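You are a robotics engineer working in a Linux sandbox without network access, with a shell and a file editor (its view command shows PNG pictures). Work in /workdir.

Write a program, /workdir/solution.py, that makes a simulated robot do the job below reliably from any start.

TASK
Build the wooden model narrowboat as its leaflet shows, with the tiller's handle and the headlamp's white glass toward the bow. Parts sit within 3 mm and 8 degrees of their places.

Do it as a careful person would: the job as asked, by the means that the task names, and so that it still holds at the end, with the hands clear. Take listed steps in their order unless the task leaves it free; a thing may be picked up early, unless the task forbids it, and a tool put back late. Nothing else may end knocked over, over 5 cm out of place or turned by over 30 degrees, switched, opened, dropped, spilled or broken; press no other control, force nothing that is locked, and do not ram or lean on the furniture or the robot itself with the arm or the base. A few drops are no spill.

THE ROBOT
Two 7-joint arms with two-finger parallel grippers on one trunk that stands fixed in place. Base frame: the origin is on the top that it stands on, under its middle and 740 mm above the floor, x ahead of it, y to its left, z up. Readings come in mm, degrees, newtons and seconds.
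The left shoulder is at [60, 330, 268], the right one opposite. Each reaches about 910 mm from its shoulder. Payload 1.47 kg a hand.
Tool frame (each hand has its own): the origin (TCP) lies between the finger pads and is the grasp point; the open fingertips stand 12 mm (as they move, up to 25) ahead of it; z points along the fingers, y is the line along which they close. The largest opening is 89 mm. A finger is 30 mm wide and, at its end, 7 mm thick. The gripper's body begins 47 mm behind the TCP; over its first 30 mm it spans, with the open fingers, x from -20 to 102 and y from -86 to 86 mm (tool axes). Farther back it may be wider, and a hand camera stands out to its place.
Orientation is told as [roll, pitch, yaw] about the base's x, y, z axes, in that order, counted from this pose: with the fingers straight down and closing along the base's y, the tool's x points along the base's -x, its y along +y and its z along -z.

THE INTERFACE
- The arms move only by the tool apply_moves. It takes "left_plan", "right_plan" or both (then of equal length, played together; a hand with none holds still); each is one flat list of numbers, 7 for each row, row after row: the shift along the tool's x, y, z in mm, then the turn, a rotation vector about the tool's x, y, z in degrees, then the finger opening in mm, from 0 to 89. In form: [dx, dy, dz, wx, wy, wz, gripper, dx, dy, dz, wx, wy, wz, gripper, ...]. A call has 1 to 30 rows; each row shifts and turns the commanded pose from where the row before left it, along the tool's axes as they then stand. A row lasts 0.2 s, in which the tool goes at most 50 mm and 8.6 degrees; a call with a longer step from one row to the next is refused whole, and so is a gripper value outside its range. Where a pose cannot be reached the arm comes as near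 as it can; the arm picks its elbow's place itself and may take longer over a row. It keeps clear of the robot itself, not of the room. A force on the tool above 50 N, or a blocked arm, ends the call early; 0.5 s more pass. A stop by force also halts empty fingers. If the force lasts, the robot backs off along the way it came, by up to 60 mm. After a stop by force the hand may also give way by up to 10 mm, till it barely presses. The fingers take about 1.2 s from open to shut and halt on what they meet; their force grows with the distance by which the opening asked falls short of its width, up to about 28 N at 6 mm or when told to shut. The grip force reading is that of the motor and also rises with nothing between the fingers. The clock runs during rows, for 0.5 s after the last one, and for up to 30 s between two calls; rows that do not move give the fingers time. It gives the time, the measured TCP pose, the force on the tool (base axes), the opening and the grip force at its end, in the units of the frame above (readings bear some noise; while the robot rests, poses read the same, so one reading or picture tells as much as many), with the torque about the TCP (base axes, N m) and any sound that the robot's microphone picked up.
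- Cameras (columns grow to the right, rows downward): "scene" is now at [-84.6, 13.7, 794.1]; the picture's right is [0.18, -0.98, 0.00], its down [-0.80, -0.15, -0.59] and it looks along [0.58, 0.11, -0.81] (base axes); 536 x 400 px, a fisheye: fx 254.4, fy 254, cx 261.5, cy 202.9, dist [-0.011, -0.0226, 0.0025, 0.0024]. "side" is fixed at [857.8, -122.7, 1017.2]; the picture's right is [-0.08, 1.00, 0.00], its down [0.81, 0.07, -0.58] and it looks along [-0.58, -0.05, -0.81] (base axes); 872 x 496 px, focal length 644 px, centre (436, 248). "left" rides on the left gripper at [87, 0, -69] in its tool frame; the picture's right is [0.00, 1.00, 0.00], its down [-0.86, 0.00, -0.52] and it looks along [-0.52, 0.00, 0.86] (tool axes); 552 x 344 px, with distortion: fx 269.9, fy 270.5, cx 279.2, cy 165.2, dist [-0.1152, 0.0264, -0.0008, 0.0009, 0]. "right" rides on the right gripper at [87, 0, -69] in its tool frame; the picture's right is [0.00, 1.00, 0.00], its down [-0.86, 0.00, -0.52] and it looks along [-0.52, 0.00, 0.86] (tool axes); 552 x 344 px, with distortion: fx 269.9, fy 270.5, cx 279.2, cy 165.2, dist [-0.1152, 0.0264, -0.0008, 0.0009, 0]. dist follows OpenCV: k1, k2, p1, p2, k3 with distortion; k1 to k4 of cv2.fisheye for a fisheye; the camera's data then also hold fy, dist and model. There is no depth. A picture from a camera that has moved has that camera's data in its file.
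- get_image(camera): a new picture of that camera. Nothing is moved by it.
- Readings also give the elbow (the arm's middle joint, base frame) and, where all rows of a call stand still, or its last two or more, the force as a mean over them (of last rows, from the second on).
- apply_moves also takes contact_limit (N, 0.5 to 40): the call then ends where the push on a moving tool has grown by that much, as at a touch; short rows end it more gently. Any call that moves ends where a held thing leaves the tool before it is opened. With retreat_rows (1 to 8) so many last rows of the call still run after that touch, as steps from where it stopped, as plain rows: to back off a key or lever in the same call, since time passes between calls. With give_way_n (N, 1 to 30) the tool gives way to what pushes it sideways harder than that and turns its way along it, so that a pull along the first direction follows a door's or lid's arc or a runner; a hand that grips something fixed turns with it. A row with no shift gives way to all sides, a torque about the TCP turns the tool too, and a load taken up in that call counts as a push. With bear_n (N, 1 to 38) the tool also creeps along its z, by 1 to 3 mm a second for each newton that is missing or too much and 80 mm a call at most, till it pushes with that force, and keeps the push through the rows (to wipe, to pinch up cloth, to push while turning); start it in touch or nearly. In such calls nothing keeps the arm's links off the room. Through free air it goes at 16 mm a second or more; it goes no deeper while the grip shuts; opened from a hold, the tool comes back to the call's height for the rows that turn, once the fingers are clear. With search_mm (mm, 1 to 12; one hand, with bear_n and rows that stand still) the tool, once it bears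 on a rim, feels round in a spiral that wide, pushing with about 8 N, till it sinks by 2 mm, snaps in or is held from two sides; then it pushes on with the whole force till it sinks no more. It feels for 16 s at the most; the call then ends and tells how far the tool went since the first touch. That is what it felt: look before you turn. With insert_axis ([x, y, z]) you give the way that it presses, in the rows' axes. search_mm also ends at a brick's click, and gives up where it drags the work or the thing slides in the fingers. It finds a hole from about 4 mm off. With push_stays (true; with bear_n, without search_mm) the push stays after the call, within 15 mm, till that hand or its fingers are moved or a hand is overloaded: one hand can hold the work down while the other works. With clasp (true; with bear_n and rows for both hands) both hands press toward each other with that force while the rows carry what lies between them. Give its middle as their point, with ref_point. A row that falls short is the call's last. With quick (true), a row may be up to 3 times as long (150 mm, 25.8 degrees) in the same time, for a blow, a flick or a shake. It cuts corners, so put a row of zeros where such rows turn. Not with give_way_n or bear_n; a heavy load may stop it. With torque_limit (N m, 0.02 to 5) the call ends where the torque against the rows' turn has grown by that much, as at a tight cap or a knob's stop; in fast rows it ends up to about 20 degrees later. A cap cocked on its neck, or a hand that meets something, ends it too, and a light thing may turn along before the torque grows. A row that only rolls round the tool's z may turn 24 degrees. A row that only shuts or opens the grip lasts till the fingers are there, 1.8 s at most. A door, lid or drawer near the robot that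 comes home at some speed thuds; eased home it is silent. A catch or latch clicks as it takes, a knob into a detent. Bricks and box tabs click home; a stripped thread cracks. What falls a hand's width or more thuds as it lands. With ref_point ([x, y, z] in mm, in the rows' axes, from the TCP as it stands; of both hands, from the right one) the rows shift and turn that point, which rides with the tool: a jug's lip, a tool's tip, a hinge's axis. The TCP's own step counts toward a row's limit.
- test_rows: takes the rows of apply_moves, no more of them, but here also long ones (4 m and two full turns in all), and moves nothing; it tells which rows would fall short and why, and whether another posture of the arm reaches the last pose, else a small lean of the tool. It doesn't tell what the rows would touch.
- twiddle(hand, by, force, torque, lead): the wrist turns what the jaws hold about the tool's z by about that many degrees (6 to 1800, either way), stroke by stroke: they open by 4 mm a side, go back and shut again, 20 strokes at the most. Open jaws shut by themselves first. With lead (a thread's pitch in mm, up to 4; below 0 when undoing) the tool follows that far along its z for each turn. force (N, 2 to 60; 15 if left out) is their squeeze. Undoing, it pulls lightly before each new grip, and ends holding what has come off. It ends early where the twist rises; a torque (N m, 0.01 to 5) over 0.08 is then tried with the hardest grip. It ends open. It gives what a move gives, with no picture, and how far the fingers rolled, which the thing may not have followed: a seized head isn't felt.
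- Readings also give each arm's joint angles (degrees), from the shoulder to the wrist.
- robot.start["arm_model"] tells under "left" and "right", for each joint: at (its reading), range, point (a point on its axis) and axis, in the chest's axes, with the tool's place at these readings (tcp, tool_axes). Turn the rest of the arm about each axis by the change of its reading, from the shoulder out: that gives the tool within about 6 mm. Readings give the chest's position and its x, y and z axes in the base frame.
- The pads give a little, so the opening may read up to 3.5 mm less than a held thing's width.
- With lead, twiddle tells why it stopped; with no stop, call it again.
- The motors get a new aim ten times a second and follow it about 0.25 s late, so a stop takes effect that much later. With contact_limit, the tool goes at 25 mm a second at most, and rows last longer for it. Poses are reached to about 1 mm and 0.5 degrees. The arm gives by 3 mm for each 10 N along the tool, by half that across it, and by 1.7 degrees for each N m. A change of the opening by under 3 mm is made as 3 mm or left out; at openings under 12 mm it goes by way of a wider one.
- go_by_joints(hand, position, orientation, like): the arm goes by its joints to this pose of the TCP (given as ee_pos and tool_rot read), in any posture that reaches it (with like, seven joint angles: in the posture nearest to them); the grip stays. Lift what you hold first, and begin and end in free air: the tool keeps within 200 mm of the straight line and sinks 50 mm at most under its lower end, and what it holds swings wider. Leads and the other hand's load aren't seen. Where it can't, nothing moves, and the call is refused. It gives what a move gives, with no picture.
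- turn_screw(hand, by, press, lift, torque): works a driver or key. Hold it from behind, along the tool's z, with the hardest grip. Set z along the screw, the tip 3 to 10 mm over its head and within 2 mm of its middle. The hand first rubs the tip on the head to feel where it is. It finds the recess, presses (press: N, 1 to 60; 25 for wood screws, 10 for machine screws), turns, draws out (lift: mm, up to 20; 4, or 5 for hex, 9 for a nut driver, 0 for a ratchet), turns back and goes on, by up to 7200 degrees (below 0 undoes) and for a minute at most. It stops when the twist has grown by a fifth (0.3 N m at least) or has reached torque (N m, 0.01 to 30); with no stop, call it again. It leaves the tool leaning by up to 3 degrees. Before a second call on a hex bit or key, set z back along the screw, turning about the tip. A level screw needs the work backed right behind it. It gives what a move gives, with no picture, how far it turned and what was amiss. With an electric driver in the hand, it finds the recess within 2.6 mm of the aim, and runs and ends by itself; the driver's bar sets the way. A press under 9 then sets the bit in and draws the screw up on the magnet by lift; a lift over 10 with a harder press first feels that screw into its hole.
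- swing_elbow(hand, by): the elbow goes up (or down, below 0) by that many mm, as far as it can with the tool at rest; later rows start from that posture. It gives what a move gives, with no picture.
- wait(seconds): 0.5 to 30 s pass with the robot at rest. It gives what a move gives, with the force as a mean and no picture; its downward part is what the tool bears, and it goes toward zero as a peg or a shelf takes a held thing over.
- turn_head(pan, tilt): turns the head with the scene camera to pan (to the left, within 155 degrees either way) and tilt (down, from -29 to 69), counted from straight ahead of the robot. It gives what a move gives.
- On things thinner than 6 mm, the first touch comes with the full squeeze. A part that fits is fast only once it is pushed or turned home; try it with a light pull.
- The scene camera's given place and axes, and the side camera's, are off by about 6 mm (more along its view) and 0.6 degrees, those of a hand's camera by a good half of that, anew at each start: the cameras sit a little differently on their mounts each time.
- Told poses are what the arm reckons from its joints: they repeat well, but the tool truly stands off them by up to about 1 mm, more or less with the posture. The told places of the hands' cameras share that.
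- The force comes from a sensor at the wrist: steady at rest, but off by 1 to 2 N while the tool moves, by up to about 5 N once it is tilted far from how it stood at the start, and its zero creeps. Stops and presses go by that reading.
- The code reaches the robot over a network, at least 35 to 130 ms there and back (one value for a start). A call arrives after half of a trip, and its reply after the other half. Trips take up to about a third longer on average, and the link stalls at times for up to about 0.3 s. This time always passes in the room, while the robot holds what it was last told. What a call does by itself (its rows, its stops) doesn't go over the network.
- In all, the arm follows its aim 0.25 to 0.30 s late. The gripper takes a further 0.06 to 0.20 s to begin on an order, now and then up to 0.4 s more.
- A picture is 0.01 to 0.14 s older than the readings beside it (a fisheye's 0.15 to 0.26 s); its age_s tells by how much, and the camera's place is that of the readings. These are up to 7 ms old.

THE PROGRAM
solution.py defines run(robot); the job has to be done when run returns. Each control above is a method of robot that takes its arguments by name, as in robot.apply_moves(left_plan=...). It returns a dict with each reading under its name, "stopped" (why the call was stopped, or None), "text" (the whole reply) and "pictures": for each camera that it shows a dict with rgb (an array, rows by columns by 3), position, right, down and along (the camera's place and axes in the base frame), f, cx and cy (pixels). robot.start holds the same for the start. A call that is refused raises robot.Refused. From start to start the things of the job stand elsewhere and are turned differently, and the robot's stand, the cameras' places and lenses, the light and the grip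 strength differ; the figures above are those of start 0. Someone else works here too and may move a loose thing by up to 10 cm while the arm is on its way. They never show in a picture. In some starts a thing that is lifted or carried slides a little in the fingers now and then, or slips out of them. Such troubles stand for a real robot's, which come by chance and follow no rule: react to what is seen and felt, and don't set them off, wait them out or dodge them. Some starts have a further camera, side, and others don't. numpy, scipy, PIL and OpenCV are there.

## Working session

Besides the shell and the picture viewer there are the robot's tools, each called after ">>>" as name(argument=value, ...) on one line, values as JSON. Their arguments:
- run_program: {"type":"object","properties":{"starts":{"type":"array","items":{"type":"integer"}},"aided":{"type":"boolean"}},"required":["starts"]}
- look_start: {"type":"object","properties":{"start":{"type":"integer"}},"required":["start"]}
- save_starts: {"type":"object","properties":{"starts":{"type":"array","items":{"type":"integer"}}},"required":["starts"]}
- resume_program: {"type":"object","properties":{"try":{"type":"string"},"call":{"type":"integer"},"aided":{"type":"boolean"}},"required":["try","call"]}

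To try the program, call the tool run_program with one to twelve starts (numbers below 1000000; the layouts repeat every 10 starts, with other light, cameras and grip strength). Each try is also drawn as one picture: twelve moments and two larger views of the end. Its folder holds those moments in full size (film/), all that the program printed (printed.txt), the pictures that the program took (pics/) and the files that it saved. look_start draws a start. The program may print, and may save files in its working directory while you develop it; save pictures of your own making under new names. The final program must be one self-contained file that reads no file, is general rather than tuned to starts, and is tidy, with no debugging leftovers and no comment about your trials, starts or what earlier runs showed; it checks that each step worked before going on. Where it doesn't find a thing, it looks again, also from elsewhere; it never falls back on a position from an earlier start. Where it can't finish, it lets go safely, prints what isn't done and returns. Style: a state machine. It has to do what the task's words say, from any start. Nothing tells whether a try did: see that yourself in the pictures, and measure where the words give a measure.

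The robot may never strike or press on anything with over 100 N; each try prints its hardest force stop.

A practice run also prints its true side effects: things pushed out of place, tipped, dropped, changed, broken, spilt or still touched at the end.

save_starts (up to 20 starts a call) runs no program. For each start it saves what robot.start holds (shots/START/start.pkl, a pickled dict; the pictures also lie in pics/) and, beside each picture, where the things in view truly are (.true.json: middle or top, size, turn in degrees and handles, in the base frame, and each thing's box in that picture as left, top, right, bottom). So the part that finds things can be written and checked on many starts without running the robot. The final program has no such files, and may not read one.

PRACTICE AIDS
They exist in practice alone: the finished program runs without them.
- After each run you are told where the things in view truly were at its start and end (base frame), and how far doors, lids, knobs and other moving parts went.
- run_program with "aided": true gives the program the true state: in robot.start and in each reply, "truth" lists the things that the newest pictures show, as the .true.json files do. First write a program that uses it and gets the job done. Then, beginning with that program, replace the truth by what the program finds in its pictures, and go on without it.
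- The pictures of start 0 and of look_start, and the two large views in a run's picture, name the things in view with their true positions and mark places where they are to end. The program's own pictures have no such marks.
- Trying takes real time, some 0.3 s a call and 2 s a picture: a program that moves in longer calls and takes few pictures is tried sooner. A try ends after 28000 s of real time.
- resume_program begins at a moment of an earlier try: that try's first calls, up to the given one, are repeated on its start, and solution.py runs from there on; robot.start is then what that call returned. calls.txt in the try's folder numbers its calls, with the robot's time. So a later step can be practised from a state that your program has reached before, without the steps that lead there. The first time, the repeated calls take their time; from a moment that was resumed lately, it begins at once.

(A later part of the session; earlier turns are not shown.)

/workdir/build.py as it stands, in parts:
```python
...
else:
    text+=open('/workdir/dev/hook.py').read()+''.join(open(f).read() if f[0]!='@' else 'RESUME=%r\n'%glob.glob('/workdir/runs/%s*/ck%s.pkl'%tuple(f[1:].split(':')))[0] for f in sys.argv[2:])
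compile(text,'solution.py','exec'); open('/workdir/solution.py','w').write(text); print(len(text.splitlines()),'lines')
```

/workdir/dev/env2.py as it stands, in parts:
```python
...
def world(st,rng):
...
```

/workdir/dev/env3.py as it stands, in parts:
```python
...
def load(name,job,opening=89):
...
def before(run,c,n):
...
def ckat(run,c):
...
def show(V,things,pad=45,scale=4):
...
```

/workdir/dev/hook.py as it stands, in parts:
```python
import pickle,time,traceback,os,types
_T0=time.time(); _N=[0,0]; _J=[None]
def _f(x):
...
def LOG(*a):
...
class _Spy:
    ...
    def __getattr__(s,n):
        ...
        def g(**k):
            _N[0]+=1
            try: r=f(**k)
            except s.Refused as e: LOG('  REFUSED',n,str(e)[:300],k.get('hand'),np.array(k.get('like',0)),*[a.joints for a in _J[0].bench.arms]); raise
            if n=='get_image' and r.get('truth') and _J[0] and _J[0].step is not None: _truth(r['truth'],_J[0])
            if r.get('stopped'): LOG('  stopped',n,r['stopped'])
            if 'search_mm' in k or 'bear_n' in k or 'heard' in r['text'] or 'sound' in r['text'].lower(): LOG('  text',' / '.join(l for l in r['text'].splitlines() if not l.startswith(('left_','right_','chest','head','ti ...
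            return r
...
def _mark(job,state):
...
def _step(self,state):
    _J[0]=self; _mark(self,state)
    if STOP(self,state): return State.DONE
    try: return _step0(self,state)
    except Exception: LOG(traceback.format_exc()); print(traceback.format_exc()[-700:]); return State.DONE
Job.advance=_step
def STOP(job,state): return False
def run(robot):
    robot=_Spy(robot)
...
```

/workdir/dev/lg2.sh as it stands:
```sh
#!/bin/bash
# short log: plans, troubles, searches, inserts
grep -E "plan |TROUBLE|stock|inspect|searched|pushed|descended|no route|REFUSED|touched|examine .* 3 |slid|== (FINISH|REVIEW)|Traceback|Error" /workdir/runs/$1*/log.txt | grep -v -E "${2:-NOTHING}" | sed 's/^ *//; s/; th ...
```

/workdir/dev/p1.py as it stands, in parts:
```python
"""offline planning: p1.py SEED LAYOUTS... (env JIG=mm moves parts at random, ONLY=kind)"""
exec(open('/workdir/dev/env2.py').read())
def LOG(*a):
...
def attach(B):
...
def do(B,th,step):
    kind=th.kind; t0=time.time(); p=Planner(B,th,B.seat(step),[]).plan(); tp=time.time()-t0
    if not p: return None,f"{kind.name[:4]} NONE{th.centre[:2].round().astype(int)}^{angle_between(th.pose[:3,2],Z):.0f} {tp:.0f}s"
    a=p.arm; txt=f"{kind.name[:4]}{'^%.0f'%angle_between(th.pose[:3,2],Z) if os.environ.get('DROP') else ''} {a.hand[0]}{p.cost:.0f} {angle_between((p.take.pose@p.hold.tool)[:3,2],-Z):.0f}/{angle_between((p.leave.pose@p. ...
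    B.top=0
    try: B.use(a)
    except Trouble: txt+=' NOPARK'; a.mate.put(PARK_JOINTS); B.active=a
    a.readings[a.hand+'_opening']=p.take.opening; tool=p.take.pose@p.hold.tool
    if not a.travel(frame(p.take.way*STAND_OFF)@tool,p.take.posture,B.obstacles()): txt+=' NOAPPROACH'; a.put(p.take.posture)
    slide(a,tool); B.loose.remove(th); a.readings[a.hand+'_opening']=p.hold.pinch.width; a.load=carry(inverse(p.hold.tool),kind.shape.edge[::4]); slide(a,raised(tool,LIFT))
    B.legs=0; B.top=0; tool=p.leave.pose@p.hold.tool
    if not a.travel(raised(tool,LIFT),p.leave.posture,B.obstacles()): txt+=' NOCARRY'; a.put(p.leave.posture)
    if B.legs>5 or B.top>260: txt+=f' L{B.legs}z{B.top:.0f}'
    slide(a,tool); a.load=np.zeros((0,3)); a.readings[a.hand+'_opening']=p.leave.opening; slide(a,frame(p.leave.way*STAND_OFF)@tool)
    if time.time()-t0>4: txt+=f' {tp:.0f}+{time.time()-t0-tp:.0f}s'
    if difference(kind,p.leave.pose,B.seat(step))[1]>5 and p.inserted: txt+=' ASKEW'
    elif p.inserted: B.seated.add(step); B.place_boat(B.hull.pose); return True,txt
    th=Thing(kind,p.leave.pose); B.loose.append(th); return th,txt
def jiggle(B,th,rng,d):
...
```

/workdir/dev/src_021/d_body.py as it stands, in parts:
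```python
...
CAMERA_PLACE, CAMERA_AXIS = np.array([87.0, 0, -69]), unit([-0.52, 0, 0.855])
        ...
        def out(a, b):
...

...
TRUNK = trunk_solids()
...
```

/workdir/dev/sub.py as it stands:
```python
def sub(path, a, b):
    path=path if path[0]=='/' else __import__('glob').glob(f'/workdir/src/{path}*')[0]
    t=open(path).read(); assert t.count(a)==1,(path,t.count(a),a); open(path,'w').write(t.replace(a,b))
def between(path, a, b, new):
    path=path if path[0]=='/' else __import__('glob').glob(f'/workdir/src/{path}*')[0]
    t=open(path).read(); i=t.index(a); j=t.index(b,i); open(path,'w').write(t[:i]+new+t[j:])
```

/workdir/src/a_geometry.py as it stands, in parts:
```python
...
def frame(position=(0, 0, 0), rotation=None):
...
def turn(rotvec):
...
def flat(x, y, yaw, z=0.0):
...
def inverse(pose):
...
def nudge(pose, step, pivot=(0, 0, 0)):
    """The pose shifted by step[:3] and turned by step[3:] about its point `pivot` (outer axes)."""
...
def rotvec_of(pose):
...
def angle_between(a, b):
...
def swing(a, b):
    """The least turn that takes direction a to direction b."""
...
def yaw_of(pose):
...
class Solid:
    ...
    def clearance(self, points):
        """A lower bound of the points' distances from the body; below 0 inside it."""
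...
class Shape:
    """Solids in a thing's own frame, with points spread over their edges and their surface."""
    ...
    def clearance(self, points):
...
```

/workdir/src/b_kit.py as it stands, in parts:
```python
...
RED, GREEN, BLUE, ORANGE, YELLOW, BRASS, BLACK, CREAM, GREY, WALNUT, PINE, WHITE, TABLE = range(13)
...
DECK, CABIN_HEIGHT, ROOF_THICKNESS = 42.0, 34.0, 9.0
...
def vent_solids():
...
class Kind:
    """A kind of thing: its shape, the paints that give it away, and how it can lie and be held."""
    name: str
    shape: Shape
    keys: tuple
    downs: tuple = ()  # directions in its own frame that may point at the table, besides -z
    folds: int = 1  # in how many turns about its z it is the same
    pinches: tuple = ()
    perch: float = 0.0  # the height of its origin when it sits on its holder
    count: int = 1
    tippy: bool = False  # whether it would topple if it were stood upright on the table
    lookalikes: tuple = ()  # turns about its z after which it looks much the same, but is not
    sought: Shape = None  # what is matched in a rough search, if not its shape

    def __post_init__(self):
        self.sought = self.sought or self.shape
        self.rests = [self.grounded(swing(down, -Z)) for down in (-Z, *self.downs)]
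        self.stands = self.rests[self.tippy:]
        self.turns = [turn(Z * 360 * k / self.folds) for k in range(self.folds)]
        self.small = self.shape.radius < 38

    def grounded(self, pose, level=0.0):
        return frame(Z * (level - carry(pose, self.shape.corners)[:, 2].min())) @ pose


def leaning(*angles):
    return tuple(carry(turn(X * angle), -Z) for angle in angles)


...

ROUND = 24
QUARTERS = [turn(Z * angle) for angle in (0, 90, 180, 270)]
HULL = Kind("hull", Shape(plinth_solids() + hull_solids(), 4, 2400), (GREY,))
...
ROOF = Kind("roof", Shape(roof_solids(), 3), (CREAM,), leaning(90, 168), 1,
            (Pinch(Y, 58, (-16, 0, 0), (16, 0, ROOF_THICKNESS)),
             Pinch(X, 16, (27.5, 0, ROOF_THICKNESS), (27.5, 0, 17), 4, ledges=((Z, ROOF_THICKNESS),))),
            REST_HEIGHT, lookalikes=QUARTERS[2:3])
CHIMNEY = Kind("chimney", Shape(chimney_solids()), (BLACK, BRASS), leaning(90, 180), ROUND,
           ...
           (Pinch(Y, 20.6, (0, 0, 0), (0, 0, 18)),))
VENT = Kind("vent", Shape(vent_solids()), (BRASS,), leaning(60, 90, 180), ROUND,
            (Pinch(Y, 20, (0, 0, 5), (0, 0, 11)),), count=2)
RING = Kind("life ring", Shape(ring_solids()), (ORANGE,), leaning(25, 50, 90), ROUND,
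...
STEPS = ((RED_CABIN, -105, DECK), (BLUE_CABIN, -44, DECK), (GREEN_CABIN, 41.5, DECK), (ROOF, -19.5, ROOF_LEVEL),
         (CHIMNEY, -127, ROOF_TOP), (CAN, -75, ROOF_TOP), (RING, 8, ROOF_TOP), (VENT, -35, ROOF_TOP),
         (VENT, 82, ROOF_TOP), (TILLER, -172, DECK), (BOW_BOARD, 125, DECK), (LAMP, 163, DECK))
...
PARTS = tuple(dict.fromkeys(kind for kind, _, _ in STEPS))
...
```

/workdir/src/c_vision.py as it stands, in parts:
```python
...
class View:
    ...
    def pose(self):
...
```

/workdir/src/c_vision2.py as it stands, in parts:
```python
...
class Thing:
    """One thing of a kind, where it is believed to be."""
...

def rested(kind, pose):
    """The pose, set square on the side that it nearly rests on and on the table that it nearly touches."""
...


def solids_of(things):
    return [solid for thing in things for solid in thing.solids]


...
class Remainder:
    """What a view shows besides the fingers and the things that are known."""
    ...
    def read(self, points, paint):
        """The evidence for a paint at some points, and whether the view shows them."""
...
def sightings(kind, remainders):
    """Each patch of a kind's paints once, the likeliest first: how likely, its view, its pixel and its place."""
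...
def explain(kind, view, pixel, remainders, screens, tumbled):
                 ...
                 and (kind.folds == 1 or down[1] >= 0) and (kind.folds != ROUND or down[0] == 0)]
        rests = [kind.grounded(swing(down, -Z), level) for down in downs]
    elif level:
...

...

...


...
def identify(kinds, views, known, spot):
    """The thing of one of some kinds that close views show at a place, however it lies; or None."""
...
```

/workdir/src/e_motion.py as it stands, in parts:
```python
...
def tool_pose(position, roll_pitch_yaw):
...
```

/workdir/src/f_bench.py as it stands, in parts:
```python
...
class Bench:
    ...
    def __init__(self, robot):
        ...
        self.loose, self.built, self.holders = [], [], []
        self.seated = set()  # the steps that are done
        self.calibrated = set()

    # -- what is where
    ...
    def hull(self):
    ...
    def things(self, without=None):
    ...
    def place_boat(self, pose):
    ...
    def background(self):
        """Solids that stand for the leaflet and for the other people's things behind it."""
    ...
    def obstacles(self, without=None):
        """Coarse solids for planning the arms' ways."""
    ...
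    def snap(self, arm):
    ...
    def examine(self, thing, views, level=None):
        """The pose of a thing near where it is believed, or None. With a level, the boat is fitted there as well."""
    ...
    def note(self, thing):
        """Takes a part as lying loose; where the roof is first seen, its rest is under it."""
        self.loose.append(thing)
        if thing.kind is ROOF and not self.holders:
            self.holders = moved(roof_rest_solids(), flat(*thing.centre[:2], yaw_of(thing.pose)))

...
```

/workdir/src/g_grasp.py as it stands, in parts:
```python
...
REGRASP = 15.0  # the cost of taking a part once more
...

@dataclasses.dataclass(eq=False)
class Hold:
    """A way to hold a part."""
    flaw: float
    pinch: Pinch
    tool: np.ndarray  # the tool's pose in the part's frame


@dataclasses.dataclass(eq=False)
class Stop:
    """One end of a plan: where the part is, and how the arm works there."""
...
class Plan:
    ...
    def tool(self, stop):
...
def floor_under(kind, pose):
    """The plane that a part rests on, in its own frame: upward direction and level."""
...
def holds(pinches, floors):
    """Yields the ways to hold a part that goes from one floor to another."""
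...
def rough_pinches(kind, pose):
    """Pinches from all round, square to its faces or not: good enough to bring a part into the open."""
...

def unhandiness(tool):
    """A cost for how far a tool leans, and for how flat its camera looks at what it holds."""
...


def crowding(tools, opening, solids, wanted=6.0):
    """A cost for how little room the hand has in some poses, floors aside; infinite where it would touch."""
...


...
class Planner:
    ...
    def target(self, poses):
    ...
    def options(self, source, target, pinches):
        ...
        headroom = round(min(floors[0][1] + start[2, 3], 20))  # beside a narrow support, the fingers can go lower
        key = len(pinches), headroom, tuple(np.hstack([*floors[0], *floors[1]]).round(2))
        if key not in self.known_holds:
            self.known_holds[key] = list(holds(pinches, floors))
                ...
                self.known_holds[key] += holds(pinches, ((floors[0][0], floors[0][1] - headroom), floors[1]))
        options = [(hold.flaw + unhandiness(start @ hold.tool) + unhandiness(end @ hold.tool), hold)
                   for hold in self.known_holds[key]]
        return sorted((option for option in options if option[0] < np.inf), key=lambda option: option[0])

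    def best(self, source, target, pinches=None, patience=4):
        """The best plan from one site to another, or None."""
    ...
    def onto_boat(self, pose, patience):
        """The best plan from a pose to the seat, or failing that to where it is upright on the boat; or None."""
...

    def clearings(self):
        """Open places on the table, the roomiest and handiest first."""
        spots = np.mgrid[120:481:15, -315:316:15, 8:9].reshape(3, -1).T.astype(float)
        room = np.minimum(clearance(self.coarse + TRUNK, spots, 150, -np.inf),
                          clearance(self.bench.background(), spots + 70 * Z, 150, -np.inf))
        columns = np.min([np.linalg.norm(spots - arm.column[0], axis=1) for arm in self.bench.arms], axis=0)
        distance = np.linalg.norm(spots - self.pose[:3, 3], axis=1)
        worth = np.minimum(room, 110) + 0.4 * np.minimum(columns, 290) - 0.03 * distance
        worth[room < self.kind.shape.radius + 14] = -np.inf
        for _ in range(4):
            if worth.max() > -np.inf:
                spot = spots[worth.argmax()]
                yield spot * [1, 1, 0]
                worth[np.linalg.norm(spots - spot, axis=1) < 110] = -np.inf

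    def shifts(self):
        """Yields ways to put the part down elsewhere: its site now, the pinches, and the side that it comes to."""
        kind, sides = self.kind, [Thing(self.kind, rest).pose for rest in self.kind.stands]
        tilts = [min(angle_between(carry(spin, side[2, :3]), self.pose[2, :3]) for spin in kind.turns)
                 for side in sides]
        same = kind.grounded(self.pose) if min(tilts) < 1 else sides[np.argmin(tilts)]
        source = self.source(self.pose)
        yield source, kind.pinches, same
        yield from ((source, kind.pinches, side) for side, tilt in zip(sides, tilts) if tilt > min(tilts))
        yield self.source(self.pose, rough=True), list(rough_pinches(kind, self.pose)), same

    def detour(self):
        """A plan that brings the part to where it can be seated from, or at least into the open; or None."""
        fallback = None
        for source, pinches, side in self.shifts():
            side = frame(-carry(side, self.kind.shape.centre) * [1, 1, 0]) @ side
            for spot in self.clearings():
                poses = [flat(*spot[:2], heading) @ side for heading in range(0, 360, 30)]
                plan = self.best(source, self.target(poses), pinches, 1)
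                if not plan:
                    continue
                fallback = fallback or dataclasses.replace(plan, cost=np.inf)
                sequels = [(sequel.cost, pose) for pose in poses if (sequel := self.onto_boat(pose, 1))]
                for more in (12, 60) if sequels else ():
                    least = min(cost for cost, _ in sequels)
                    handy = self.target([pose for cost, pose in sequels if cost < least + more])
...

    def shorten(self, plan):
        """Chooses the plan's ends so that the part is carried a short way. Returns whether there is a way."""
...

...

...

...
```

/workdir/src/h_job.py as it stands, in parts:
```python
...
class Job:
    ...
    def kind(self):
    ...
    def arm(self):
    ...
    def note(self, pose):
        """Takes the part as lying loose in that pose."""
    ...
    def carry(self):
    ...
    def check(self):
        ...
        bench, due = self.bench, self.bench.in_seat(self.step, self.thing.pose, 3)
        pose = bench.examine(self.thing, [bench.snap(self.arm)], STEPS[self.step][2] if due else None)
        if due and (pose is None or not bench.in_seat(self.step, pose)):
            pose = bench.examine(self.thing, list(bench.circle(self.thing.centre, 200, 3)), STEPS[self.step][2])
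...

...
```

```bash
cd /workdir; cat dev/rp.py; cat dev/env.py dev/env2.py; cat dev/ov.py
```

```text
"""rp.py RUN:CALL:KIND:X,Y ... replays an inspection"""
exec(open('/workdir/dev/env3.py').read())
rows=[]; _sh=sharpen
def sharpen(kind,pose,views,screens):
    t=_sh(kind,pose,views,screens); print(f'   {kind.name} from z{carry(pose,kind.shape.centre)[2]:.0f} t{angle_between(pose[:3,2],Z):.0f} -> {t.centre.round(1)} t{angle_between(t.pose[:3,2],Z):.0f} y{yaw_of(t.pose):.0f} m{t.merit:.2f}'); return t
for arg in sys.argv[1:]:
    run,c,name,xy=arg.split(':'); J=ckat(run,int(c)); B=J.bench; kind=next(k for k in PARTS if name in k.name); spot=np.array([*map(float,xy.split(',')),12])
    V=[load(n,J) for n in before(run,int(c),int(os.environ.get('N',3)))]; known=[t for t in B.things() if t.kind is not kind or np.linalg.norm(t.centre-spot)>60]
    print(arg,[(round(f,2),s.round()) for f,_,_,s in sightings(kind,[Remainder(v,known) for v in V])])
    found=discover([kind],V,known,spot); rows.append(show(V[-3:],found or [Thing(kind,frame(spot))]))
cv2.imwrite('v/a.png',np.vstack(rows))
import sys,pickle,time,glob; sys.path[:0]=['/workdir','/workdir/dev']
import os; os.environ['OPENBLAS_NUM_THREADS']='1'
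for f in sorted(glob.glob('/workdir/src/*.py')): exec(compile(open(f).read(),f,'exec'))
from sheet import sheet
np.set_printoptions(suppress=True,linewidth=170,precision=2)
def survey(st):
    S=pickle.load(open(glob.glob(f'/workdir/runs/00[78]_start{st}/survey.pkl')[0],'rb')); start=pickle.load(open(f'/workdir/shots/{st}/start.pkl','rb'))
    C={h:Camera(start['pictures'][h],tool_pose(start[h+'_ee_pos'],start[h+'_tool_rot'])) for h in HANDS}; truth=[]
    for s in S:
        s['view']=View(s['pic'],C[s['hand']],89)
        for t in s['truth']:
            if t not in truth: truth.append(t)
    return S,C,truth,start
def draw(v,items,scale=3,crop=True,screens=(),pad=10):
    im=cv2.resize(np.clip(v.colours,0,255).astype('u1')[:,:,::-1],None,fx=scale,fy=scale,interpolation=cv2.INTER_CUBIC); U=[]
    for sh,T in items:
        uv=outline(v,sh,T,screens,2)[1]; U.append(uv)
        for u in uv: cv2.circle(im,tuple((((u+.5)*scale-.5)*8).astype(int)),6,(0,255,0),-1,cv2.LINE_AA,3)
    uv=np.vstack(U) if U else []
    if crop and len(uv):
        a=np.maximum((uv.min(0)-pad)*scale,0).astype(int); b=((uv.max(0)+pad)*scale).astype(int); im=im[a[1]:b[1],a[0]:b[0]]
    return np.ascontiguousarray(im[::-1,::-1])
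exec(open('/workdir/dev/env.py').read())
NAME={'model hull':HULL,'red cabin':RED_CABIN,'blue cabin':BLUE_CABIN,'green cabin':GREEN_CABIN,'cabin roof':ROOF,'model chimney':CHIMNEY,'model water can':CAN,'mushroom vent':VENT,'model life ring':RING,'model tiller':TILLER,'bow board':BOW_BOARD,'model headlamp':LAMP,'model boat leaflet':LEAFLET,'peg board':PEG_BOARD}
class Rb: pass
def world(st,rng):
    start=pickle.load(open(f'/workdir/shots/{st}/start.pkl','rb')); rb=Rb(); rb.start=start; B=Bench(rb); T=[]
    for s in pickle.load(open(glob.glob(f'/workdir/runs/00[78]_start{st}/survey.pkl')[0],'rb')):
        T+=[t for t in s['truth'] if t not in T]
    for t in T:
        k=NAME.get(t['name']); c=np.array(t['centre'])
        if not k: continue
        R=turn(Z*t['yaw'])
        if t['tilt']>60: 
            R=k.rests[1+(k is TILLER)]; R=turn(Z*(t['yaw']+(-90 if k is TILLER else 90)-np.degrees(np.arctan2(R[1,2],R[0,2]))))@R
        elif t['tilt']>10: R=R@turn(Y*t['tilt'])
        P=frame(c-R[:3,:3]@k.shape.centre,R[:3,:3]); P=k.grounded(P,t['foot_top_z'][0])
        if k is LEAFLET: P=flat(*c[:2],t['yaw']+90)@frame((-t['size'][1]/2,0,0))
        th=Thing(k,P)
        if k in FIXTURES: B.fixtures[k]=th
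        else: B.loose.append(th)
        if k is ROOF: B.holders=moved(roof_rest_solids(),flat(*c[:2],t['yaw']))
    return B
"""ov.py RUN n n n ... -> v/a.png ; CROP=x0,y0,x1,y1 (in 3x px) W=cols"""
import sys,glob,cv2,os,numpy as np
d=glob.glob(f'/workdir/runs/{sys.argv[1]}*')[0]; ims=[]
x0,y0,x1,y1=map(int,os.environ.get('CROP','0,0,1656,1032').split(',')); cols=int(os.environ.get('W',2))
for n in sys.argv[2:]:
    f=glob.glob(f'{d}/o{int(n):03d}_*')[0]; im=cv2.imread(f)[y0:y1,x0:x1]; s=min(1,1500/cols/im.shape[1])
    im=cv2.resize(im,None,fx=s,fy=s,interpolation=cv2.INTER_AREA); cv2.putText(im,os.path.basename(f)[1:-4],(4,16),0,.55,(0,255,255),2); ims.append(im)
ims+=[0*ims[0]]*(-len(ims)%cols)
cv2.imwrite('/workdir/v/a.png',np.vstack([np.hstack(ims[k:k+cols]) for k in range(0,len(ims),cols)]))
```

```bash
cd /workdir; cat > dev/rp.py <<'E'
"""rp.py RUN:CALL:KIND:X,Y ... replays an inspection"""
exec(open('/workdir/dev/env3.py').read())
rows=[]; _sh=sharpen
def sharpen(kind,pose,views,screens,tumbled=False):
    t=_sh(kind,pose,views,screens,tumbled)
    if os.environ.get('V','1')=='1': print(f'   {kind.name}{"*"*tumbled} from z{carry(pose,kind.shape.centre)[2]:.0f} t{angle_between(pose[:3,2],Z):.0f} -> {t.centre.round(1)} t{angle_between(t.pose[:3,2],Z):.0f} y{yaw_of(t.pose):.0f} m{t.merit:.2f}')
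    return t
for arg in sys.argv[1:]:
    run,c,name,xy=arg.split(':'); J=ckat(run,int(c)); B=J.bench; kind=next(k for k in PARTS if name in k.name); spot=np.array([*map(float,xy.split(',')),12])
    V=[load(n,J) for n in before(run,int(c),int(os.environ.get('N',3)))]; known=[t for t in B.things() if t.kind is not kind or np.linalg.norm(t.centre-spot)>60]
    print(arg,[(round(f,2),s.round()) for f,_,_,s in sightings(kind,[Remainder(v,known) for v in V])])
    found=identify([kind],V,known,spot); print(found and (found.centre,angle_between(found.pose[:3,2],Z),found.merit)); rows.append(show(V[-3:],[found or Thing(kind,frame(spot))],int(os.environ.get('PAD',45)),int(os.environ.get('SC',4))))
cv2.imwrite('v/a.png',np.vstack(rows))
E
PAD=30 SC=7 python dev/rp.py 022_start69:254:vent:371,-295
```

```text
022_start69:254:vent:371,-295 [(np.float64(0.69), array([ 371., -296.,   12.]))]
   vent from z11 t180 -> [ 370.9 -294.5   12. ] t179 y131 m0.88
   vent from z8 t60 -> [ 372.5 -296.9    6.8] t64 y-55 m0.60
   vent from z10 t90 -> [ 369.4 -297.2    8.7] t109 y62 m0.61
   vent from z8 t60 -> [ 371.9 -291.9    6.6] t64 y70 m0.61
   vent from z8 t60 -> [ 373.4 -294.3    7.1] t58 y3 m0.60
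   vent from z8 t60 -> [ 371.2 -297.7    6. ] t56 y-85 m0.68
   vent from z8 t60 -> [ 367.9 -292.9    6.5] t63 y150 m0.58
   vent from z8 t60 -> [ 368.5 -294.4    6.6] t54 y175 m0.60
(array([ 370.93, -294.51,   12.  ]), np.float64(179.087539055279), np.float64(0.8817736388190198))
```

View /workdir/v/a.png

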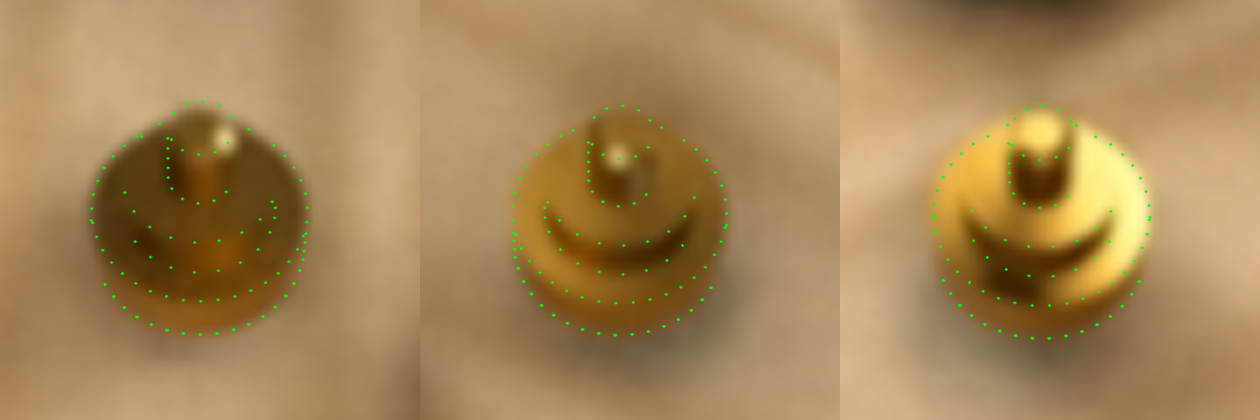

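```bash
cd /workdir; sleep 200; tail -n +4 /tmp/drop1.txt | tr '|' '\n' | grep -E "NONE|inf|NO|roof|\^1[5-8]"; pgrep -f p1.py
```

```text
blue^180 r138 30/60 DET[330 307] 7+0s
roof^0 l23 0/0
gree^164 r138 22/75 DET[342 305] 9+2s
roof NONE[326  70]^90 0s
vent^180 rinf 15/15 DET[360 315] 6+1s
vent^180 rinf 0/0 DET[360 315] 6+0s
vent^180 rinf 0/0 DET[360 315] 5+0s
vent^180 rinf 0/0 DET[360 315] 5+0s
roof^0 l26 0/0
wate^150 r136 15/43 DET[ 435 -201] 8+0s
```

```bash
cd /workdir; for d in runs/01[5-9]* runs/02[01]*; do [ -f $d/log.txt ] && grep -E "== |stopped .*(left|slip|held)" $d/log.txt | grep -B1 -E "stopped" | grep -v '^--' | cut -c1-150 | sed "s|^|$(basename $d) |"; done | head -50
```

```text
015_start20   189 c276 == INSERT blue cabin t=472
015_start20   192 c278   stopped apply_moves stopped in row 11 (left hand): the force on the tool changed by as much as was asked; the commanded pose now lies on 
015_start20   225 c317 == INSERT green cabin t=534
015_start20   230 c321   stopped apply_moves stopped in row 3 (right hand): it sank and bears again, or is held from two sides; the commanded pose is now the meas
015_start20   230 c321   text right joints allow a turn about the tool's z of: [260.0, -170.0] / the right tool went since the first touch: [-0.5, -1.1, -7.1] / s
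015_start20   390 c499 == INSERT vent t=782
015_start20   397 c503   stopped apply_moves stopped in row 3 (right hand): it sank and bears again, or is held from two sides; the commanded pose is now the meas
015_start20   397 c503   text right joints allow a turn about the tool's z of: [260.0, -180.0] / the right tool went since the first touch: [-1.0, -0.8, -5.3] / s
015_start20   442 c560 == INSERT tiller t=861
015_start20   453 c564   stopped apply_moves stopped in row 3 (right hand): it sank and bears again, or is held from two sides; the commanded pose is now the meas
015_start20   453 c564   text right joints allow a turn about the tool's z of: [160.0, -260.0] / the right tool went since the first touch: [-4.3, -1.9, -9.0] / s
016_start31   226 c235 == CARRY red cabin t=391
016_start31   228 c236   stopped go_by_joints stopped (left hand): the held thing left the tool; the commanded pose is now the measured one
016_start31   228 c236 TROUBLE the left arm was stopped on its way: stopped (left hand): the held thing left the tool; the commanded pose is now the measured one
016_start31   260 c271 == INSERT red cabin t=436
016_start31   264 c273   stopped apply_moves stopped in row 11 (left hand): the force on the tool changed by as much as was asked; the commanded pose now lies on 
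016_start31   305 c313 == INSERT blue cabin t=498
016_start31   308 c315   stopped apply_moves stopped in row 11 (left hand): the force on the tool changed by as much as was asked; the commanded pose now lies on 
016_start31   335 c346 == INSERT green cabin t=538
016_start31   339 c349   stopped apply_moves stopped in row 11 (left hand): the force on the tool changed by as much as was asked; the commanded pose now lies on 
016_start31   368 c380 == INSERT roof t=584
016_start31   372 c383   stopped apply_moves stopped in row 10 (left hand): the force on the tool changed by as much as was asked; the commanded pose now lies on 
016_start31   374 c384   stopped apply_moves stopped in row 5 (left hand): the force on the tool changed by as much as was asked; the commanded pose now lies on t
016_start31   390 c402 == SET_DOWN chimney t=615
016_start31   393 c406   stopped apply_moves stopped in row 8 (left hand): the force on the tool changed by as much as was asked; the commanded pose now lies on t
016_start31   413 c432 == INSERT chimney t=649
016_start31   416 c435   stopped apply_moves stopped in row 7 (left hand): the force on the tool changed by as much as was asked; the commanded pose now lies on t
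016_start31   419 c436   stopped apply_moves stopped in row 6 (left hand): the force on the tool changed by as much as was asked; the commanded pose now lies on t
016_start31   451 c471 == SET_DOWN water can t=702
016_start31   455 c475   stopped apply_moves stopped in row 9 (left hand): the force on the tool changed by as much as was asked; the commanded pose now lies on t
016_start31   606 c642 == SET_DOWN water can t=955
016_start31   609 c646   stopped apply_moves stopped in row 8 (left hand): the force on the tool changed by as much as was asked; the commanded pose now lies on t
016_start31   757 c808 == SET_DOWN water can t=1198
016_start31   760 c812   stopped apply_moves stopped in row 9 (left hand): the force on the tool changed by as much as was asked; the commanded pose now lies on t
016_start31   901 c960 == SET_DOWN water can t=1423
016_start31   904 c964   stopped apply_moves stopped in row 9 (left hand): the force on the tool changed by as much as was asked; the commanded pose now lies on t
016_start31  1122 c1179 == SET_DOWN vent t=1754
016_start31  1126 c1183   stopped apply_moves stopped in row 10 (left hand): the force on the tool changed by as much as was asked; the commanded pose now lies on
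016_start31  1328 c1367 == INSERT headlamp t=2040
016_start31  1331 c1370   stopped apply_moves stopped in row 11 (left hand): the force on the tool changed by as much as was asked; the commanded pose now lies on
016_start32  1472 c915 == INSERT blue cabin t=1977
016_start32  1475 c918   stopped apply_moves stopped in row 11 (left hand): the force on the tool changed by as much as was asked; the commanded pose now lies on 
016_start32  1477 c919   stopped apply_moves stopped in row 5 (left hand): the force on the tool changed by as much as was asked; the commanded pose now lies on t
016_start32  2295 c1116 == INSERT headlamp t=2505
016_start32  2299 c1120   stopped apply_moves stopped in row 3 (right hand): it sank and bears again, or is held from two sides; the commanded pose is now the mea
016_start32  2299 c1120   text right joints allow a turn about the tool's z of: [20.0, -360.0] / the right tool went since the first touch: [-0.2, 0.2, -6.2] / st
016_start32  2334 c1167 == INSERT bow board t=2567
016_start32  2337 c1170   stopped apply_moves stopped in row 3 (right hand): it sank and bears again, or is held from two sides; the commanded pose is now the mea
016_start32  2337 c1170   text right joints allow a turn about the tool's z of: [210.0, -160.0] / the right tool went since the first touch: [-1.1, -0.7, -6.8] / 
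019_start41   339 c294 == INSERT red cabin t=529
```

```bash
cd /workdir; for d in runs/01[5-9]* runs/02[01]*; do [ -f $d/log.txt ] && grep -E "== |stopped .*held thing" $d/log.txt | grep -B1 -E "held thing" | grep -v '^--' | awk '{printf "%s %s %s %s | ", $2,$4,$5,$6} END {print ""}' | sed "s|^|$(basename $d) |" | grep '|'; done
```

```text
016_start31 c235 CARRY red cabin | c236 go_by_joints stopped (left | c236 the left arm | 
020_start51 c195 GRASP red cabin | c203 apply_moves stopped in | c203 a move of | c445 GRASP life ring | c453 apply_moves stopped in | c453 a move of | 
021_start65 c227 CARRY red cabin | c228 go_by_joints stopped (left | c228 the left arm | c308 CARRY green cabin | c309 go_by_joints stopped (left | c309 the left arm | c374 CARRY roof t=638 | c375 go_by_joints stopped (left | c375 the left arm | c396 ALIGN roof t=673 | c400 apply_moves stopped in | c400 a move of | c623 CARRY bow board | c624 go_by_joints stopped (left | c624 the left arm | 
```

```bash
cd /workdir; python - <<'E'
exec(open('/workdir/dev/sub.py').read())
sub('b_kit','leaning(60, 90, 180)','leaning(60, 90, 105, 180)')
sub('/workdir/dev/hook.py',"            if n=='get_image' and","            r=AFTER(s.r,n,k,r)\n            if n=='get_image' and")
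sub('/workdir/dev/hook.py',"def STOP(job,state): return False","def STOP(job,state): return False\ndef AFTER(robot,n,k,r): return r")
sub('/workdir/dev/hook.py',"_J[0]=self; _mark(self,state)","_J[0]=self; _J[1:]=[state]; _mark(self,state)")
sub('/workdir/dev/hook.py',"""    for t in T:
        if j.kind.name in t['name'] and j.held is not None:""","""    for t in T:
        if j.kind.name in t['name'] and j.held is None and _J[1].name=='SEARCH' and str(t['centre']) not in _SEEN:
            _SEEN.add(str(t['centre'])); LOG('  true-lost',t['name'],np.array(t['centre']),'hull',carry(inverse(j.bench.hull.pose),t['centre']),'tilt',t['tilt'],'yaw',t['yaw'])
        if j.kind.name in t['name'] and j.held is not None:""")
sub('/workdir/dev/hook.py',"_J=[None]","_J=[None]; _SEEN=set()")
E
cat > dev/s2.py <<'E'
# practice only: lets the held part go in mid-air, to try the recovery
_R=np.random.default_rng(int(time.time()*1000)%100000); _DROPS=collections.Counter()
MOST=lambda job: 1
def STOP(job,state): return time.time()-_T0>4200
def AFTER(robot,n,k,r):
    j=_J[0]
    if j is None or j.held is None or r.get('stopped') or n not in ('go_by_joints','apply_moves') or _DROPS[j.step]>=MOST(j): return r
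    st=_J[1].name
    if not j.course.inserted or _R.random()>{'GRASP':0.15,'CARRY':0.3,'ALIGN':0.7}.get(st,0): return r
    _DROPS[j.step]+=1; h=j.arm.hand; T=tool_pose(r[h+'_ee_pos'],r[h+'_tool_rot']); a=_R.uniform(0,7); w=min(89,r[h+'_opening']+22)
    d=T[:3,:3].T@np.array([np.cos(a),np.sin(a),0.3])*(9 if T[2,3]>110 else 4)
    robot.apply_moves(**{h+'_plan':[float(x) for x in [*d,0,0,0,0]*2+[*d,0,0,0,w]*3]})
    r=dict(robot.apply_moves(**{h+'_plan':[0,0,0,0,0,0,0.]})); _N[0]+=2
    LOG('  DROP',j.kind,st,T[:3,3],'hull',carry(inverse(j.bench.hull.pose),T[:3,3]),r[h+'_opening']); r['stopped']='the held thing left the tool (practice)'
    return r
E
sed -i 's/"plan |TROUBLE/"plan |DROP|true-lost|TROUBLE/' dev/lg2.sh
cat > dev/p4.py <<'E'
"""offline chains from each rest: p4.py LAYOUT KINDS [x,y]"""
import sys; A=sys.argv[1:]; sys.argv=sys.argv[:1]; __name__='x'
exec(open('/workdir/dev/p1.py').read())
for st in map(int,A[0].split(',')):
  for step,(kind,x,z) in enumerate(STEPS):
    if kind.name[:3] not in A[1].split(',') or (step==8): continue
    for i,rest in enumerate(kind.stands):
        if os.environ.get('REST') and str(i) not in os.environ['REST']: continue
        rng=np.random.default_rng(st+i); B=world(10+st,rng); attach(B); out=[]
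        for s in range(step+1): B.loose.remove(t0:=next(t for t in B.loose if t.kind is STEPS[s][0]))
        B.seated=set(range(step)); B.place_boat(B.hull.pose)
        for _ in range(300):
            xy=np.array([*map(float,A[2].split(','))]) if len(A)>2 else t0.centre[:2]+rng.normal(0,20+_,2)
            P=flat(*xy,rng.uniform(0,360))@frame(-carry(rest,kind.shape.centre)*[1,1,0])@rest
            if clearance(B.obstacles()+TRUNK,carry(P,kind.shape.edge),table=-np.inf).min()>8: break
        th=Thing(kind,P); B.loose.append(th)
        for k in range(4):
            r,txt=do(B,th,step); out.append(txt)
            if r in (None,True): break
            th=r
        print(st,'|'.join(out),flush=True)
E
DROP=1 REST=34 python dev/p4.py 0,3,7 ven
```

```text
0 vent^105 l157 30/75 DET[317 198] L6z335 9+3s|vent^60 l56 0/60
0 vent^180 rinf 0/0 DET[315 195] 9+0s|vent^180 rinf 0/0 DET[315 195] 7+0s|vent^180 rinf 0/0 DET[315 195] 7+0s|vent^180 rinf 0/0 DET[315 195] 7+0s
3 vent^105 l128 0/45 DET[ 462 -285] 5+1s|vent^60 r62 0/60 L4z275
3 vent^180 rinf 0/0 DET[ 465 -285] 6+0s|vent^180 rinf 0/0 DET[ 465 -285] 5+0s|vent^180 rinf 0/0 DET[ 465 -285] 6+0s|vent^180 rinf 0/0 DET[ 465 -285] 6+0s
7 vent^105 r128 0/45 DET[ 482 -318] 6+0s|vent^60 r53 0/60
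7 vent^180 rinf 0/0 DET[ 480 -315] 19+1s|vent^180 rinf 0/0 DET[ 480 -315] 22+0s|vent^180 rinf 0/0 DET[ 480 -315] 23+0s|vent^180 rinf 0/0 DET[ 480 -315] 24+0s
```

```bash
cd /workdir; cat > /tmp/d.py <<'E'
exec(open('/workdir/dev/env.py').read())
k=VENT
for a,b in ((180,105),(180,110),(180,90),(105,0),(90,0),(60,0)):
    s,e=(Thing(k,k.grounded(swing(leaning(x)[0],-Z))).pose for x in (a,b))
    if b==0: e=frame((0,0,85))
    fl=floor_under(k,s),floor_under(k,e)
    print(a,b,fl,[(round(h.flaw),round(angle_between((s@h.tool)[:3,2],-Z)),round(angle_between((e@h.tool)[:3,2],-Z)),round(unhandiness(e@h.tool),0)) for h in holds(k.pinches,fl)])
E
python /tmp/d.py | sed 's/np.float64//g'
```

```text
180 105 ((array([ 0., -0., -1.]), (-15.000008400356567)), (array([ 0.97, -0.  , -0.26]), (-12.506267758998856))) [(35, 75, 0, (0.0)), (65, 60, 15, (1.0)), (35, 0, 75, (19.0)), (39, 15, 90, (28.0)), (64, 15, 90, (28.0)), (35, 75, 0, (0.0)), (65, 60, 15, (9.0)), (35, 0, 75, (64.0)), (39, 15, 90, (81.0)), (64, 15, 90, (81.0))]
180 110 ((array([ 0., -0., -1.]), (-15.000008400356567)), (array([ 0.94, -0.  , -0.34]), (-13.159147784422276))) [(35, 75, 5, (2.0)), (40, 60, 10, (0.0)), (35, 0, 70, (17.0)), (39, 15, 85, (25.0)), (64, 15, 85, (25.0)), (35, 75, 5, (0.0)), (40, 60, 10, (5.0)), (35, 0, 70, (58.0)), (39, 15, 85, (75.0)), (64, 15, 85, (75.0))]
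180 90 ((array([ 0., -0., -1.]), (-15.000008400356567)), (array([ 1., -0.,  0.]), (-9.999999999992147))) [(35, 0, 90, (28.0)), (35, 0, 90, (81.0))]
105 0 ((array([ 0.97, -0.  , -0.26]), (-12.506267758998856)), (array([0., 0., 1.]), 0.0)) [(61, 15, 90, (28.0)), (61, 15, 90, inf)]
90 0 ((array([ 1., -0.,  0.]), (-9.999999999992147)), (array([0., 0., 1.]), 0.0)) [(30, 0, 90, (28.0)), (30, 0, 90, inf)]
60 0 ((array([ 0.87, -0.  ,  0.5 ]), (-6.261473670975146)), (array([0., 0., 1.]), 0.0)) [(35, 75, 15, (9.0)), (33, 60, 0, (0.0)), (58, 60, 0, (0.0)), (65, 15, 45, (7.0)), (34, 0, 60, (12.0)), (32, 15, 75, (19.0)), (30, 30, 90, (28.0)), (35, 75, 15, (1.0)), (33, 60, 0, (0.0)), (58, 60, 0, (0.0)), (65, 15, 45, inf), (34, 0, 60, inf), (32, 15, 75, inf), (30, 30, 90, inf)]
```

```bash
cd /workdir; python - <<'E'
exec(open('/workdir/dev/sub.py').read())
sub('b_kit','''VENT = Kind("vent", Shape(vent_solids()), (BRASS,), leaning(60, 90, 105, 180), ROUND,
            (Pinch(Y, 20, (0, 0, 5), (0, 0, 11)),), count=2)''','''VENT = Kind("vent", Shape(vent_solids()), (BRASS,), leaning(60, 90, 180), ROUND,
            (Pinch(Y, 20, (0, 0, 5), (0, 0, 11)),), count=2, topples=(Topple(*leaning(105, 90)),))''')
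sub('b_kit','''@dataclasses.dataclass(eq=False)
class Kind:''','''@dataclasses.dataclass
class Topple:
    """A way to bring a part onto a side that the hand cannot set it on: it is let go leaning, and settles."""
    before: np.ndarray  # the direction in its own frame that points at the table
    after: np.ndarray
    pinches: tuple = ()  # if not the usual ones


@dataclasses.dataclass(eq=False)
class Kind:''')
sub('b_kit','''    sought: Shape = None  # what is matched in a rough search, if not its shape
''','''    topples: tuple = ()
    sought: Shape = None  # what is matched in a rough search, if not its shape
''')
sub('b_kit','''        self.rests = [self.grounded(swing(down, -Z)) for down in (-Z, *self.downs)]
''','''        self.rests = [self.lying(down) for down in (-Z, *self.downs)]
''')
sub('b_kit','''        return frame(Z * (level - carry(pose, self.shape.corners)[:, 2].min())) @ pose

''','''        return frame(Z * (level - carry(pose, self.shape.corners)[:, 2].min())) @ pose

    def lying(self, down, level=0.0):
        return self.grounded(swing(down, -Z), level)

''')
sub('c_vision2','rests = [kind.grounded(swing(down, -Z), level) for down in downs]','rests = [kind.lying(down, level) for down in downs]')
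sub('b_kit','''ROUND = 24
''','''def roof_topples():
    """A roof on its back is turned over by one end; one that stands or leans on an edge is laid down by the other."""
    for side in (-1, 1):
        by_end = Pinch(Y, 58, (side * 104 - 16, 0, 0), (side * 104 + 16, 0, ROOF_THICKNESS))
        by_edge = tuple(Pinch(Z, 11, (x - 16, side * 26.5 - 2, 5.5), (x + 16, side * 26.5 + 2, 5.5), abs(x) / 25)
                        for x in (0, -100, 100))
        yield Topple(carry(turn(Y * side * 45), -Z), -Z, (by_end,))
        yield Topple(*leaning(-side * 65), -Z, by_edge)


ROUND = 24
''')
sub('b_kit','REST_HEIGHT, lookalikes=QUARTERS[2:3])','REST_HEIGHT, lookalikes=QUARTERS[2:3], topples=tuple(roof_topples()))')
between('c_vision2','def rested(','def solids_of','''def off_rest(kind, pose):
    """The turn that sets a part square on the side that it comes nearest to resting on."""
    ups = np.array([carry(spin, rest[2, :3]) for rest in kind.rests for spin in kind.turns]) @ pose[:3, :3].T
    return rotvec_of(swing(ups[ups[:, 2].argmax()], Z))


def rested(kind, pose):
    """The pose, set square on the side that it nearly rests on and on the table that it nearly touches."""
    if np.linalg.norm(off_rest(kind, pose)) < 7:
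        pose = nudge(pose, np.r_[0, 0, 0, off_rest(kind, pose)], kind.shape.centre)
    grounded = kind.grounded(pose)
    return grounded if pose[2, 3] - grounded[2, 3] < 2.5 else pose


''')
sub('f_bench','''        self.seated = set()  # the steps that are done
''','''        self.seated = set()  # the steps that are done
        self.span = [-330, 330]  # how far to each side the table is known to reach
''')
sub('f_bench','''        self.loose.append(thing)
        if thing.kind is ROOF''','''        self.loose.append(thing)
        self.span = min(self.span[0], thing.centre[1]), max(self.span[1], thing.centre[1])
        if thing.kind is ROOF''')
sub('f_bench','self.span = [-330, 330]','self.span = -330, 330')
between('g_grasp','def unhandiness','def crowding','''def unhandiness(tool, aiming=False):
    """A cost for how far a tool leans, and for how flat its camera looks at what it holds or is `aiming` at."""
    elevation = 90 - angle_between(tool[:3, :3] @ CAMERA_PLACE, Z)
    if elevation < 4 and aiming:
        return np.inf
    return (angle_between(tool[:3, 2], -Z) / 17) ** 2 + 0.6 * max(0, 37 - elevation)


''')
sub('g_grasp','''        key = len(pinches), headroom, tuple(np.hstack([*floors[0], *floors[1]]).round(2))
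''','''        key = tuple(pinches), headroom, tuple(np.hstack([*floors[0], *floors[1]]).round(2))
''')
sub('b_kit','''@dataclasses.dataclass
class Pinch:''','''@dataclasses.dataclass(eq=False)
class Pinch:''')
sub('g_grasp','''        options = [(hold.flaw + unhandiness(start @ hold.tool) + unhandiness(end @ hold.tool), hold)
''','''        options = [(hold.flaw + unhandiness(start @ hold.tool) + unhandiness(end @ hold.tool, end[2, 3] > 35), hold)
''')
between('g_grasp','    def clearings','    def shorten','''    def clearings(self):
        """Open places on the table, the roomiest and handiest first."""
        right, left = self.bench.span
        spots = np.mgrid[120:481:15, max(right + 30, -420):min(left - 15, 420):15, 8:9].reshape(3, -1).T
        room = np.minimum(clearance(self.coarse + TRUNK, spots, 150, -np.inf),
                          clearance(self.bench.background(), spots + 70 * Z, 150, -np.inf))
        columns = np.min([np.linalg.norm(spots - arm.column[0], axis=1) for arm in self.bench.arms], axis=0)
        distance = np.linalg.norm(spots - self.pose[:3, 3], axis=1)
        worth = np.minimum(room, 110) + 0.4 * np.minimum(columns, 290) - 0.03 * distance
        worth[room < min(self.kind.shape.radius + 14, 60)] = -np.inf
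        for _ in range(4):
            if worth.max() > -np.inf:
                spot = spots[worth.argmax()]
                yield spot * [1, 1, 0]
                worth[np.linalg.norm(spots - spot, axis=1) < 110] = -np.inf

    def has_room(self, pose):
        points = carry(pose, self.kind.shape.edge[::3])
        right, left = self.bench.span
        return (clearance(self.coarse + TRUNK, points, 15, -np.inf).min() > 10
                and right - 30 < points[:, 1].min() and points[:, 1].max() < left + 30)

    def shifts(self):
        """Yields ways to put the part down elsewhere: its site now, the pinches, and its pose as let go and after."""
        kind, sides = self.kind, [Thing(self.kind, rest).pose for rest in self.kind.stands]
        tilts = [min(angle_between(carry(spin, side[2, :3]), self.pose[2, :3]) for spin in kind.turns)
                 for side in sides]
        same = kind.grounded(self.pose) if min(tilts) < 1 else sides[np.argmin(tilts)]
        source = self.source(self.pose)
        yield source, kind.pinches, same, same
        yield from ((source, kind.pinches, side, side) for side, tilt in zip(sides, tilts) if tilt > min(tilts))
        for topple in kind.topples:
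            yield source, topple.pinches, *(Thing(kind, kind.lying(down)).pose for down in (topple.before, topple.after))
        yield self.source(self.pose, rough=True), tuple(rough_pinches(kind, self.pose)), same, same

    def detour(self):
        """A plan that brings the part to where it can be seated from, or at least into the open; or None."""
        fallback, spots = None, list(self.clearings())
        for source, pinches, *sides in self.shifts():
            before, after = (frame(-carry(side, self.kind.shape.centre) * [1, 1, 0]) @ side for side in sides)
            for spot in spots:
                places = [place for heading in range(0, 360, 30)
                          if self.has_room((place := flat(*spot[:2], heading)) @ after)]
                plan = places and self.best(source, self.target([place @ before for place in places]), pinches, 1)
                if not plan:
                    continue
                fallback = fallback or dataclasses.replace(plan, cost=np.inf)
                sequels = [(sequel.cost, place) for place in places if (sequel := self.onto_boat(place @ after, 1))]
                for more in (12, 60) if sequels else ():
                    least = min(cost for cost, _ in sequels)
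                    handy = self.target([place @ before for cost, place in sequels if cost < least + more])
                    if plan := self.best(source, handy, pinches):
                        return dataclasses.replace(plan, cost=plan.cost + REGRASP + least)
        return fallback

''')
sub('h_job','''        pose = bench.examine(self.thing, [bench.snap(self.arm)], STEPS[self.step][2] if due else None)
''','''        steady = due or np.linalg.norm(off_rest(self.kind, self.thing.pose)) < 9
        pose = bench.examine(self.thing, [bench.snap(self.arm)] if steady else [], STEPS[self.step][2] if due else None)
''')
sub('/workdir/dev/env2.py','else: B.loose.append(th)','else: B.note(th)')
sub('/workdir/dev/p1.py','th=Thing(kind,p.leave.pose); B.loose','''P=p.leave.pose
    if np.linalg.norm(off_rest(kind,P))>9:
        t=min(kind.topples,key=lambda t:abs(t.before[2]+P[2,2])); P=kind.grounded(nudge(P,np.r_[0,0,0,rotvec_of(swing(P[:3,:3]@(-Z if kind is ROOF else -X),-Z))],kind.shape.centre)); txt+='T'
    th=Thing(kind,P); B.loose''')
E
(DROP=1 REST=3 python dev/p4.py 0,3,7 ven > /tmp/a.txt 2>&1 &  DROP=1 REST=12 python dev/p4.py 0,3,7,9 roo > /tmp/b.txt 2>&1; wait; cat /tmp/a.txt /tmp/b.txt)
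```

```text
0 vent^180 rinf 0/0 DET[315 195] 11+0s|vent^180 rinf 0/0 DET[315 195] 10+0s|vent^180 rinf 0/0 DET[315 195] 9+0s|vent^180 rinf 0/0 DET[315 195] 7+0s
3 vent^180 rinf 0/0 DET[ 465 -283] 9+1s|vent^180 rinf 0/0 DET[ 465 -283] 25+0s|vent^180 rinf 0/0 DET[ 465 -283] 22+0s|vent^180 rinf 0/0 DET[ 465 -283] 23+0s
7 vent^180 rinf 0/0 DET[ 450 -375] 54+0s|vent^180 rinf 0/0 DET[ 450 -375] 52+0s|vent^180 rinf 0/0 DET[ 450 -375] 55+0s|vent^180 rinf 0/0 DET[ 450 -375] 51+0s
0 roof^90 l262 15/15 DET[308 190]|roof^90 l139 15/75 L3z291
0 roof^168 rinf 12/12 DET[332 226] 4+1s|roof^168 rinf 12/12 DET[332 226] 5+0s|roof^168 rinf 12/12 DET[332 226] 4+0s|roof^168 rinf 12/12 DET[332 226]
3 roof^90 l299 15/15 DET[330 324] L6z164 3+4s|roof^90 l143 75/15
3 roof^168 rinf 12/12 DET[330 330] L2z304 3+2s|roof^168 rinf 12/12 DET[330 330]|roof^168 rinf 12/12 DET[330 330]|roof^168 rinf 12/12 DET[330 330]
7 roof^90 l266 15/15 DET[356 337]|roof^90 l140 75/15
7 roof NONE[ 96 -16]^168 3s
9 roof^90 r80 0/25 DET[360 292]T|roof^0 r25 0/0
9 roof NONE[-113  106]^168 17s
```

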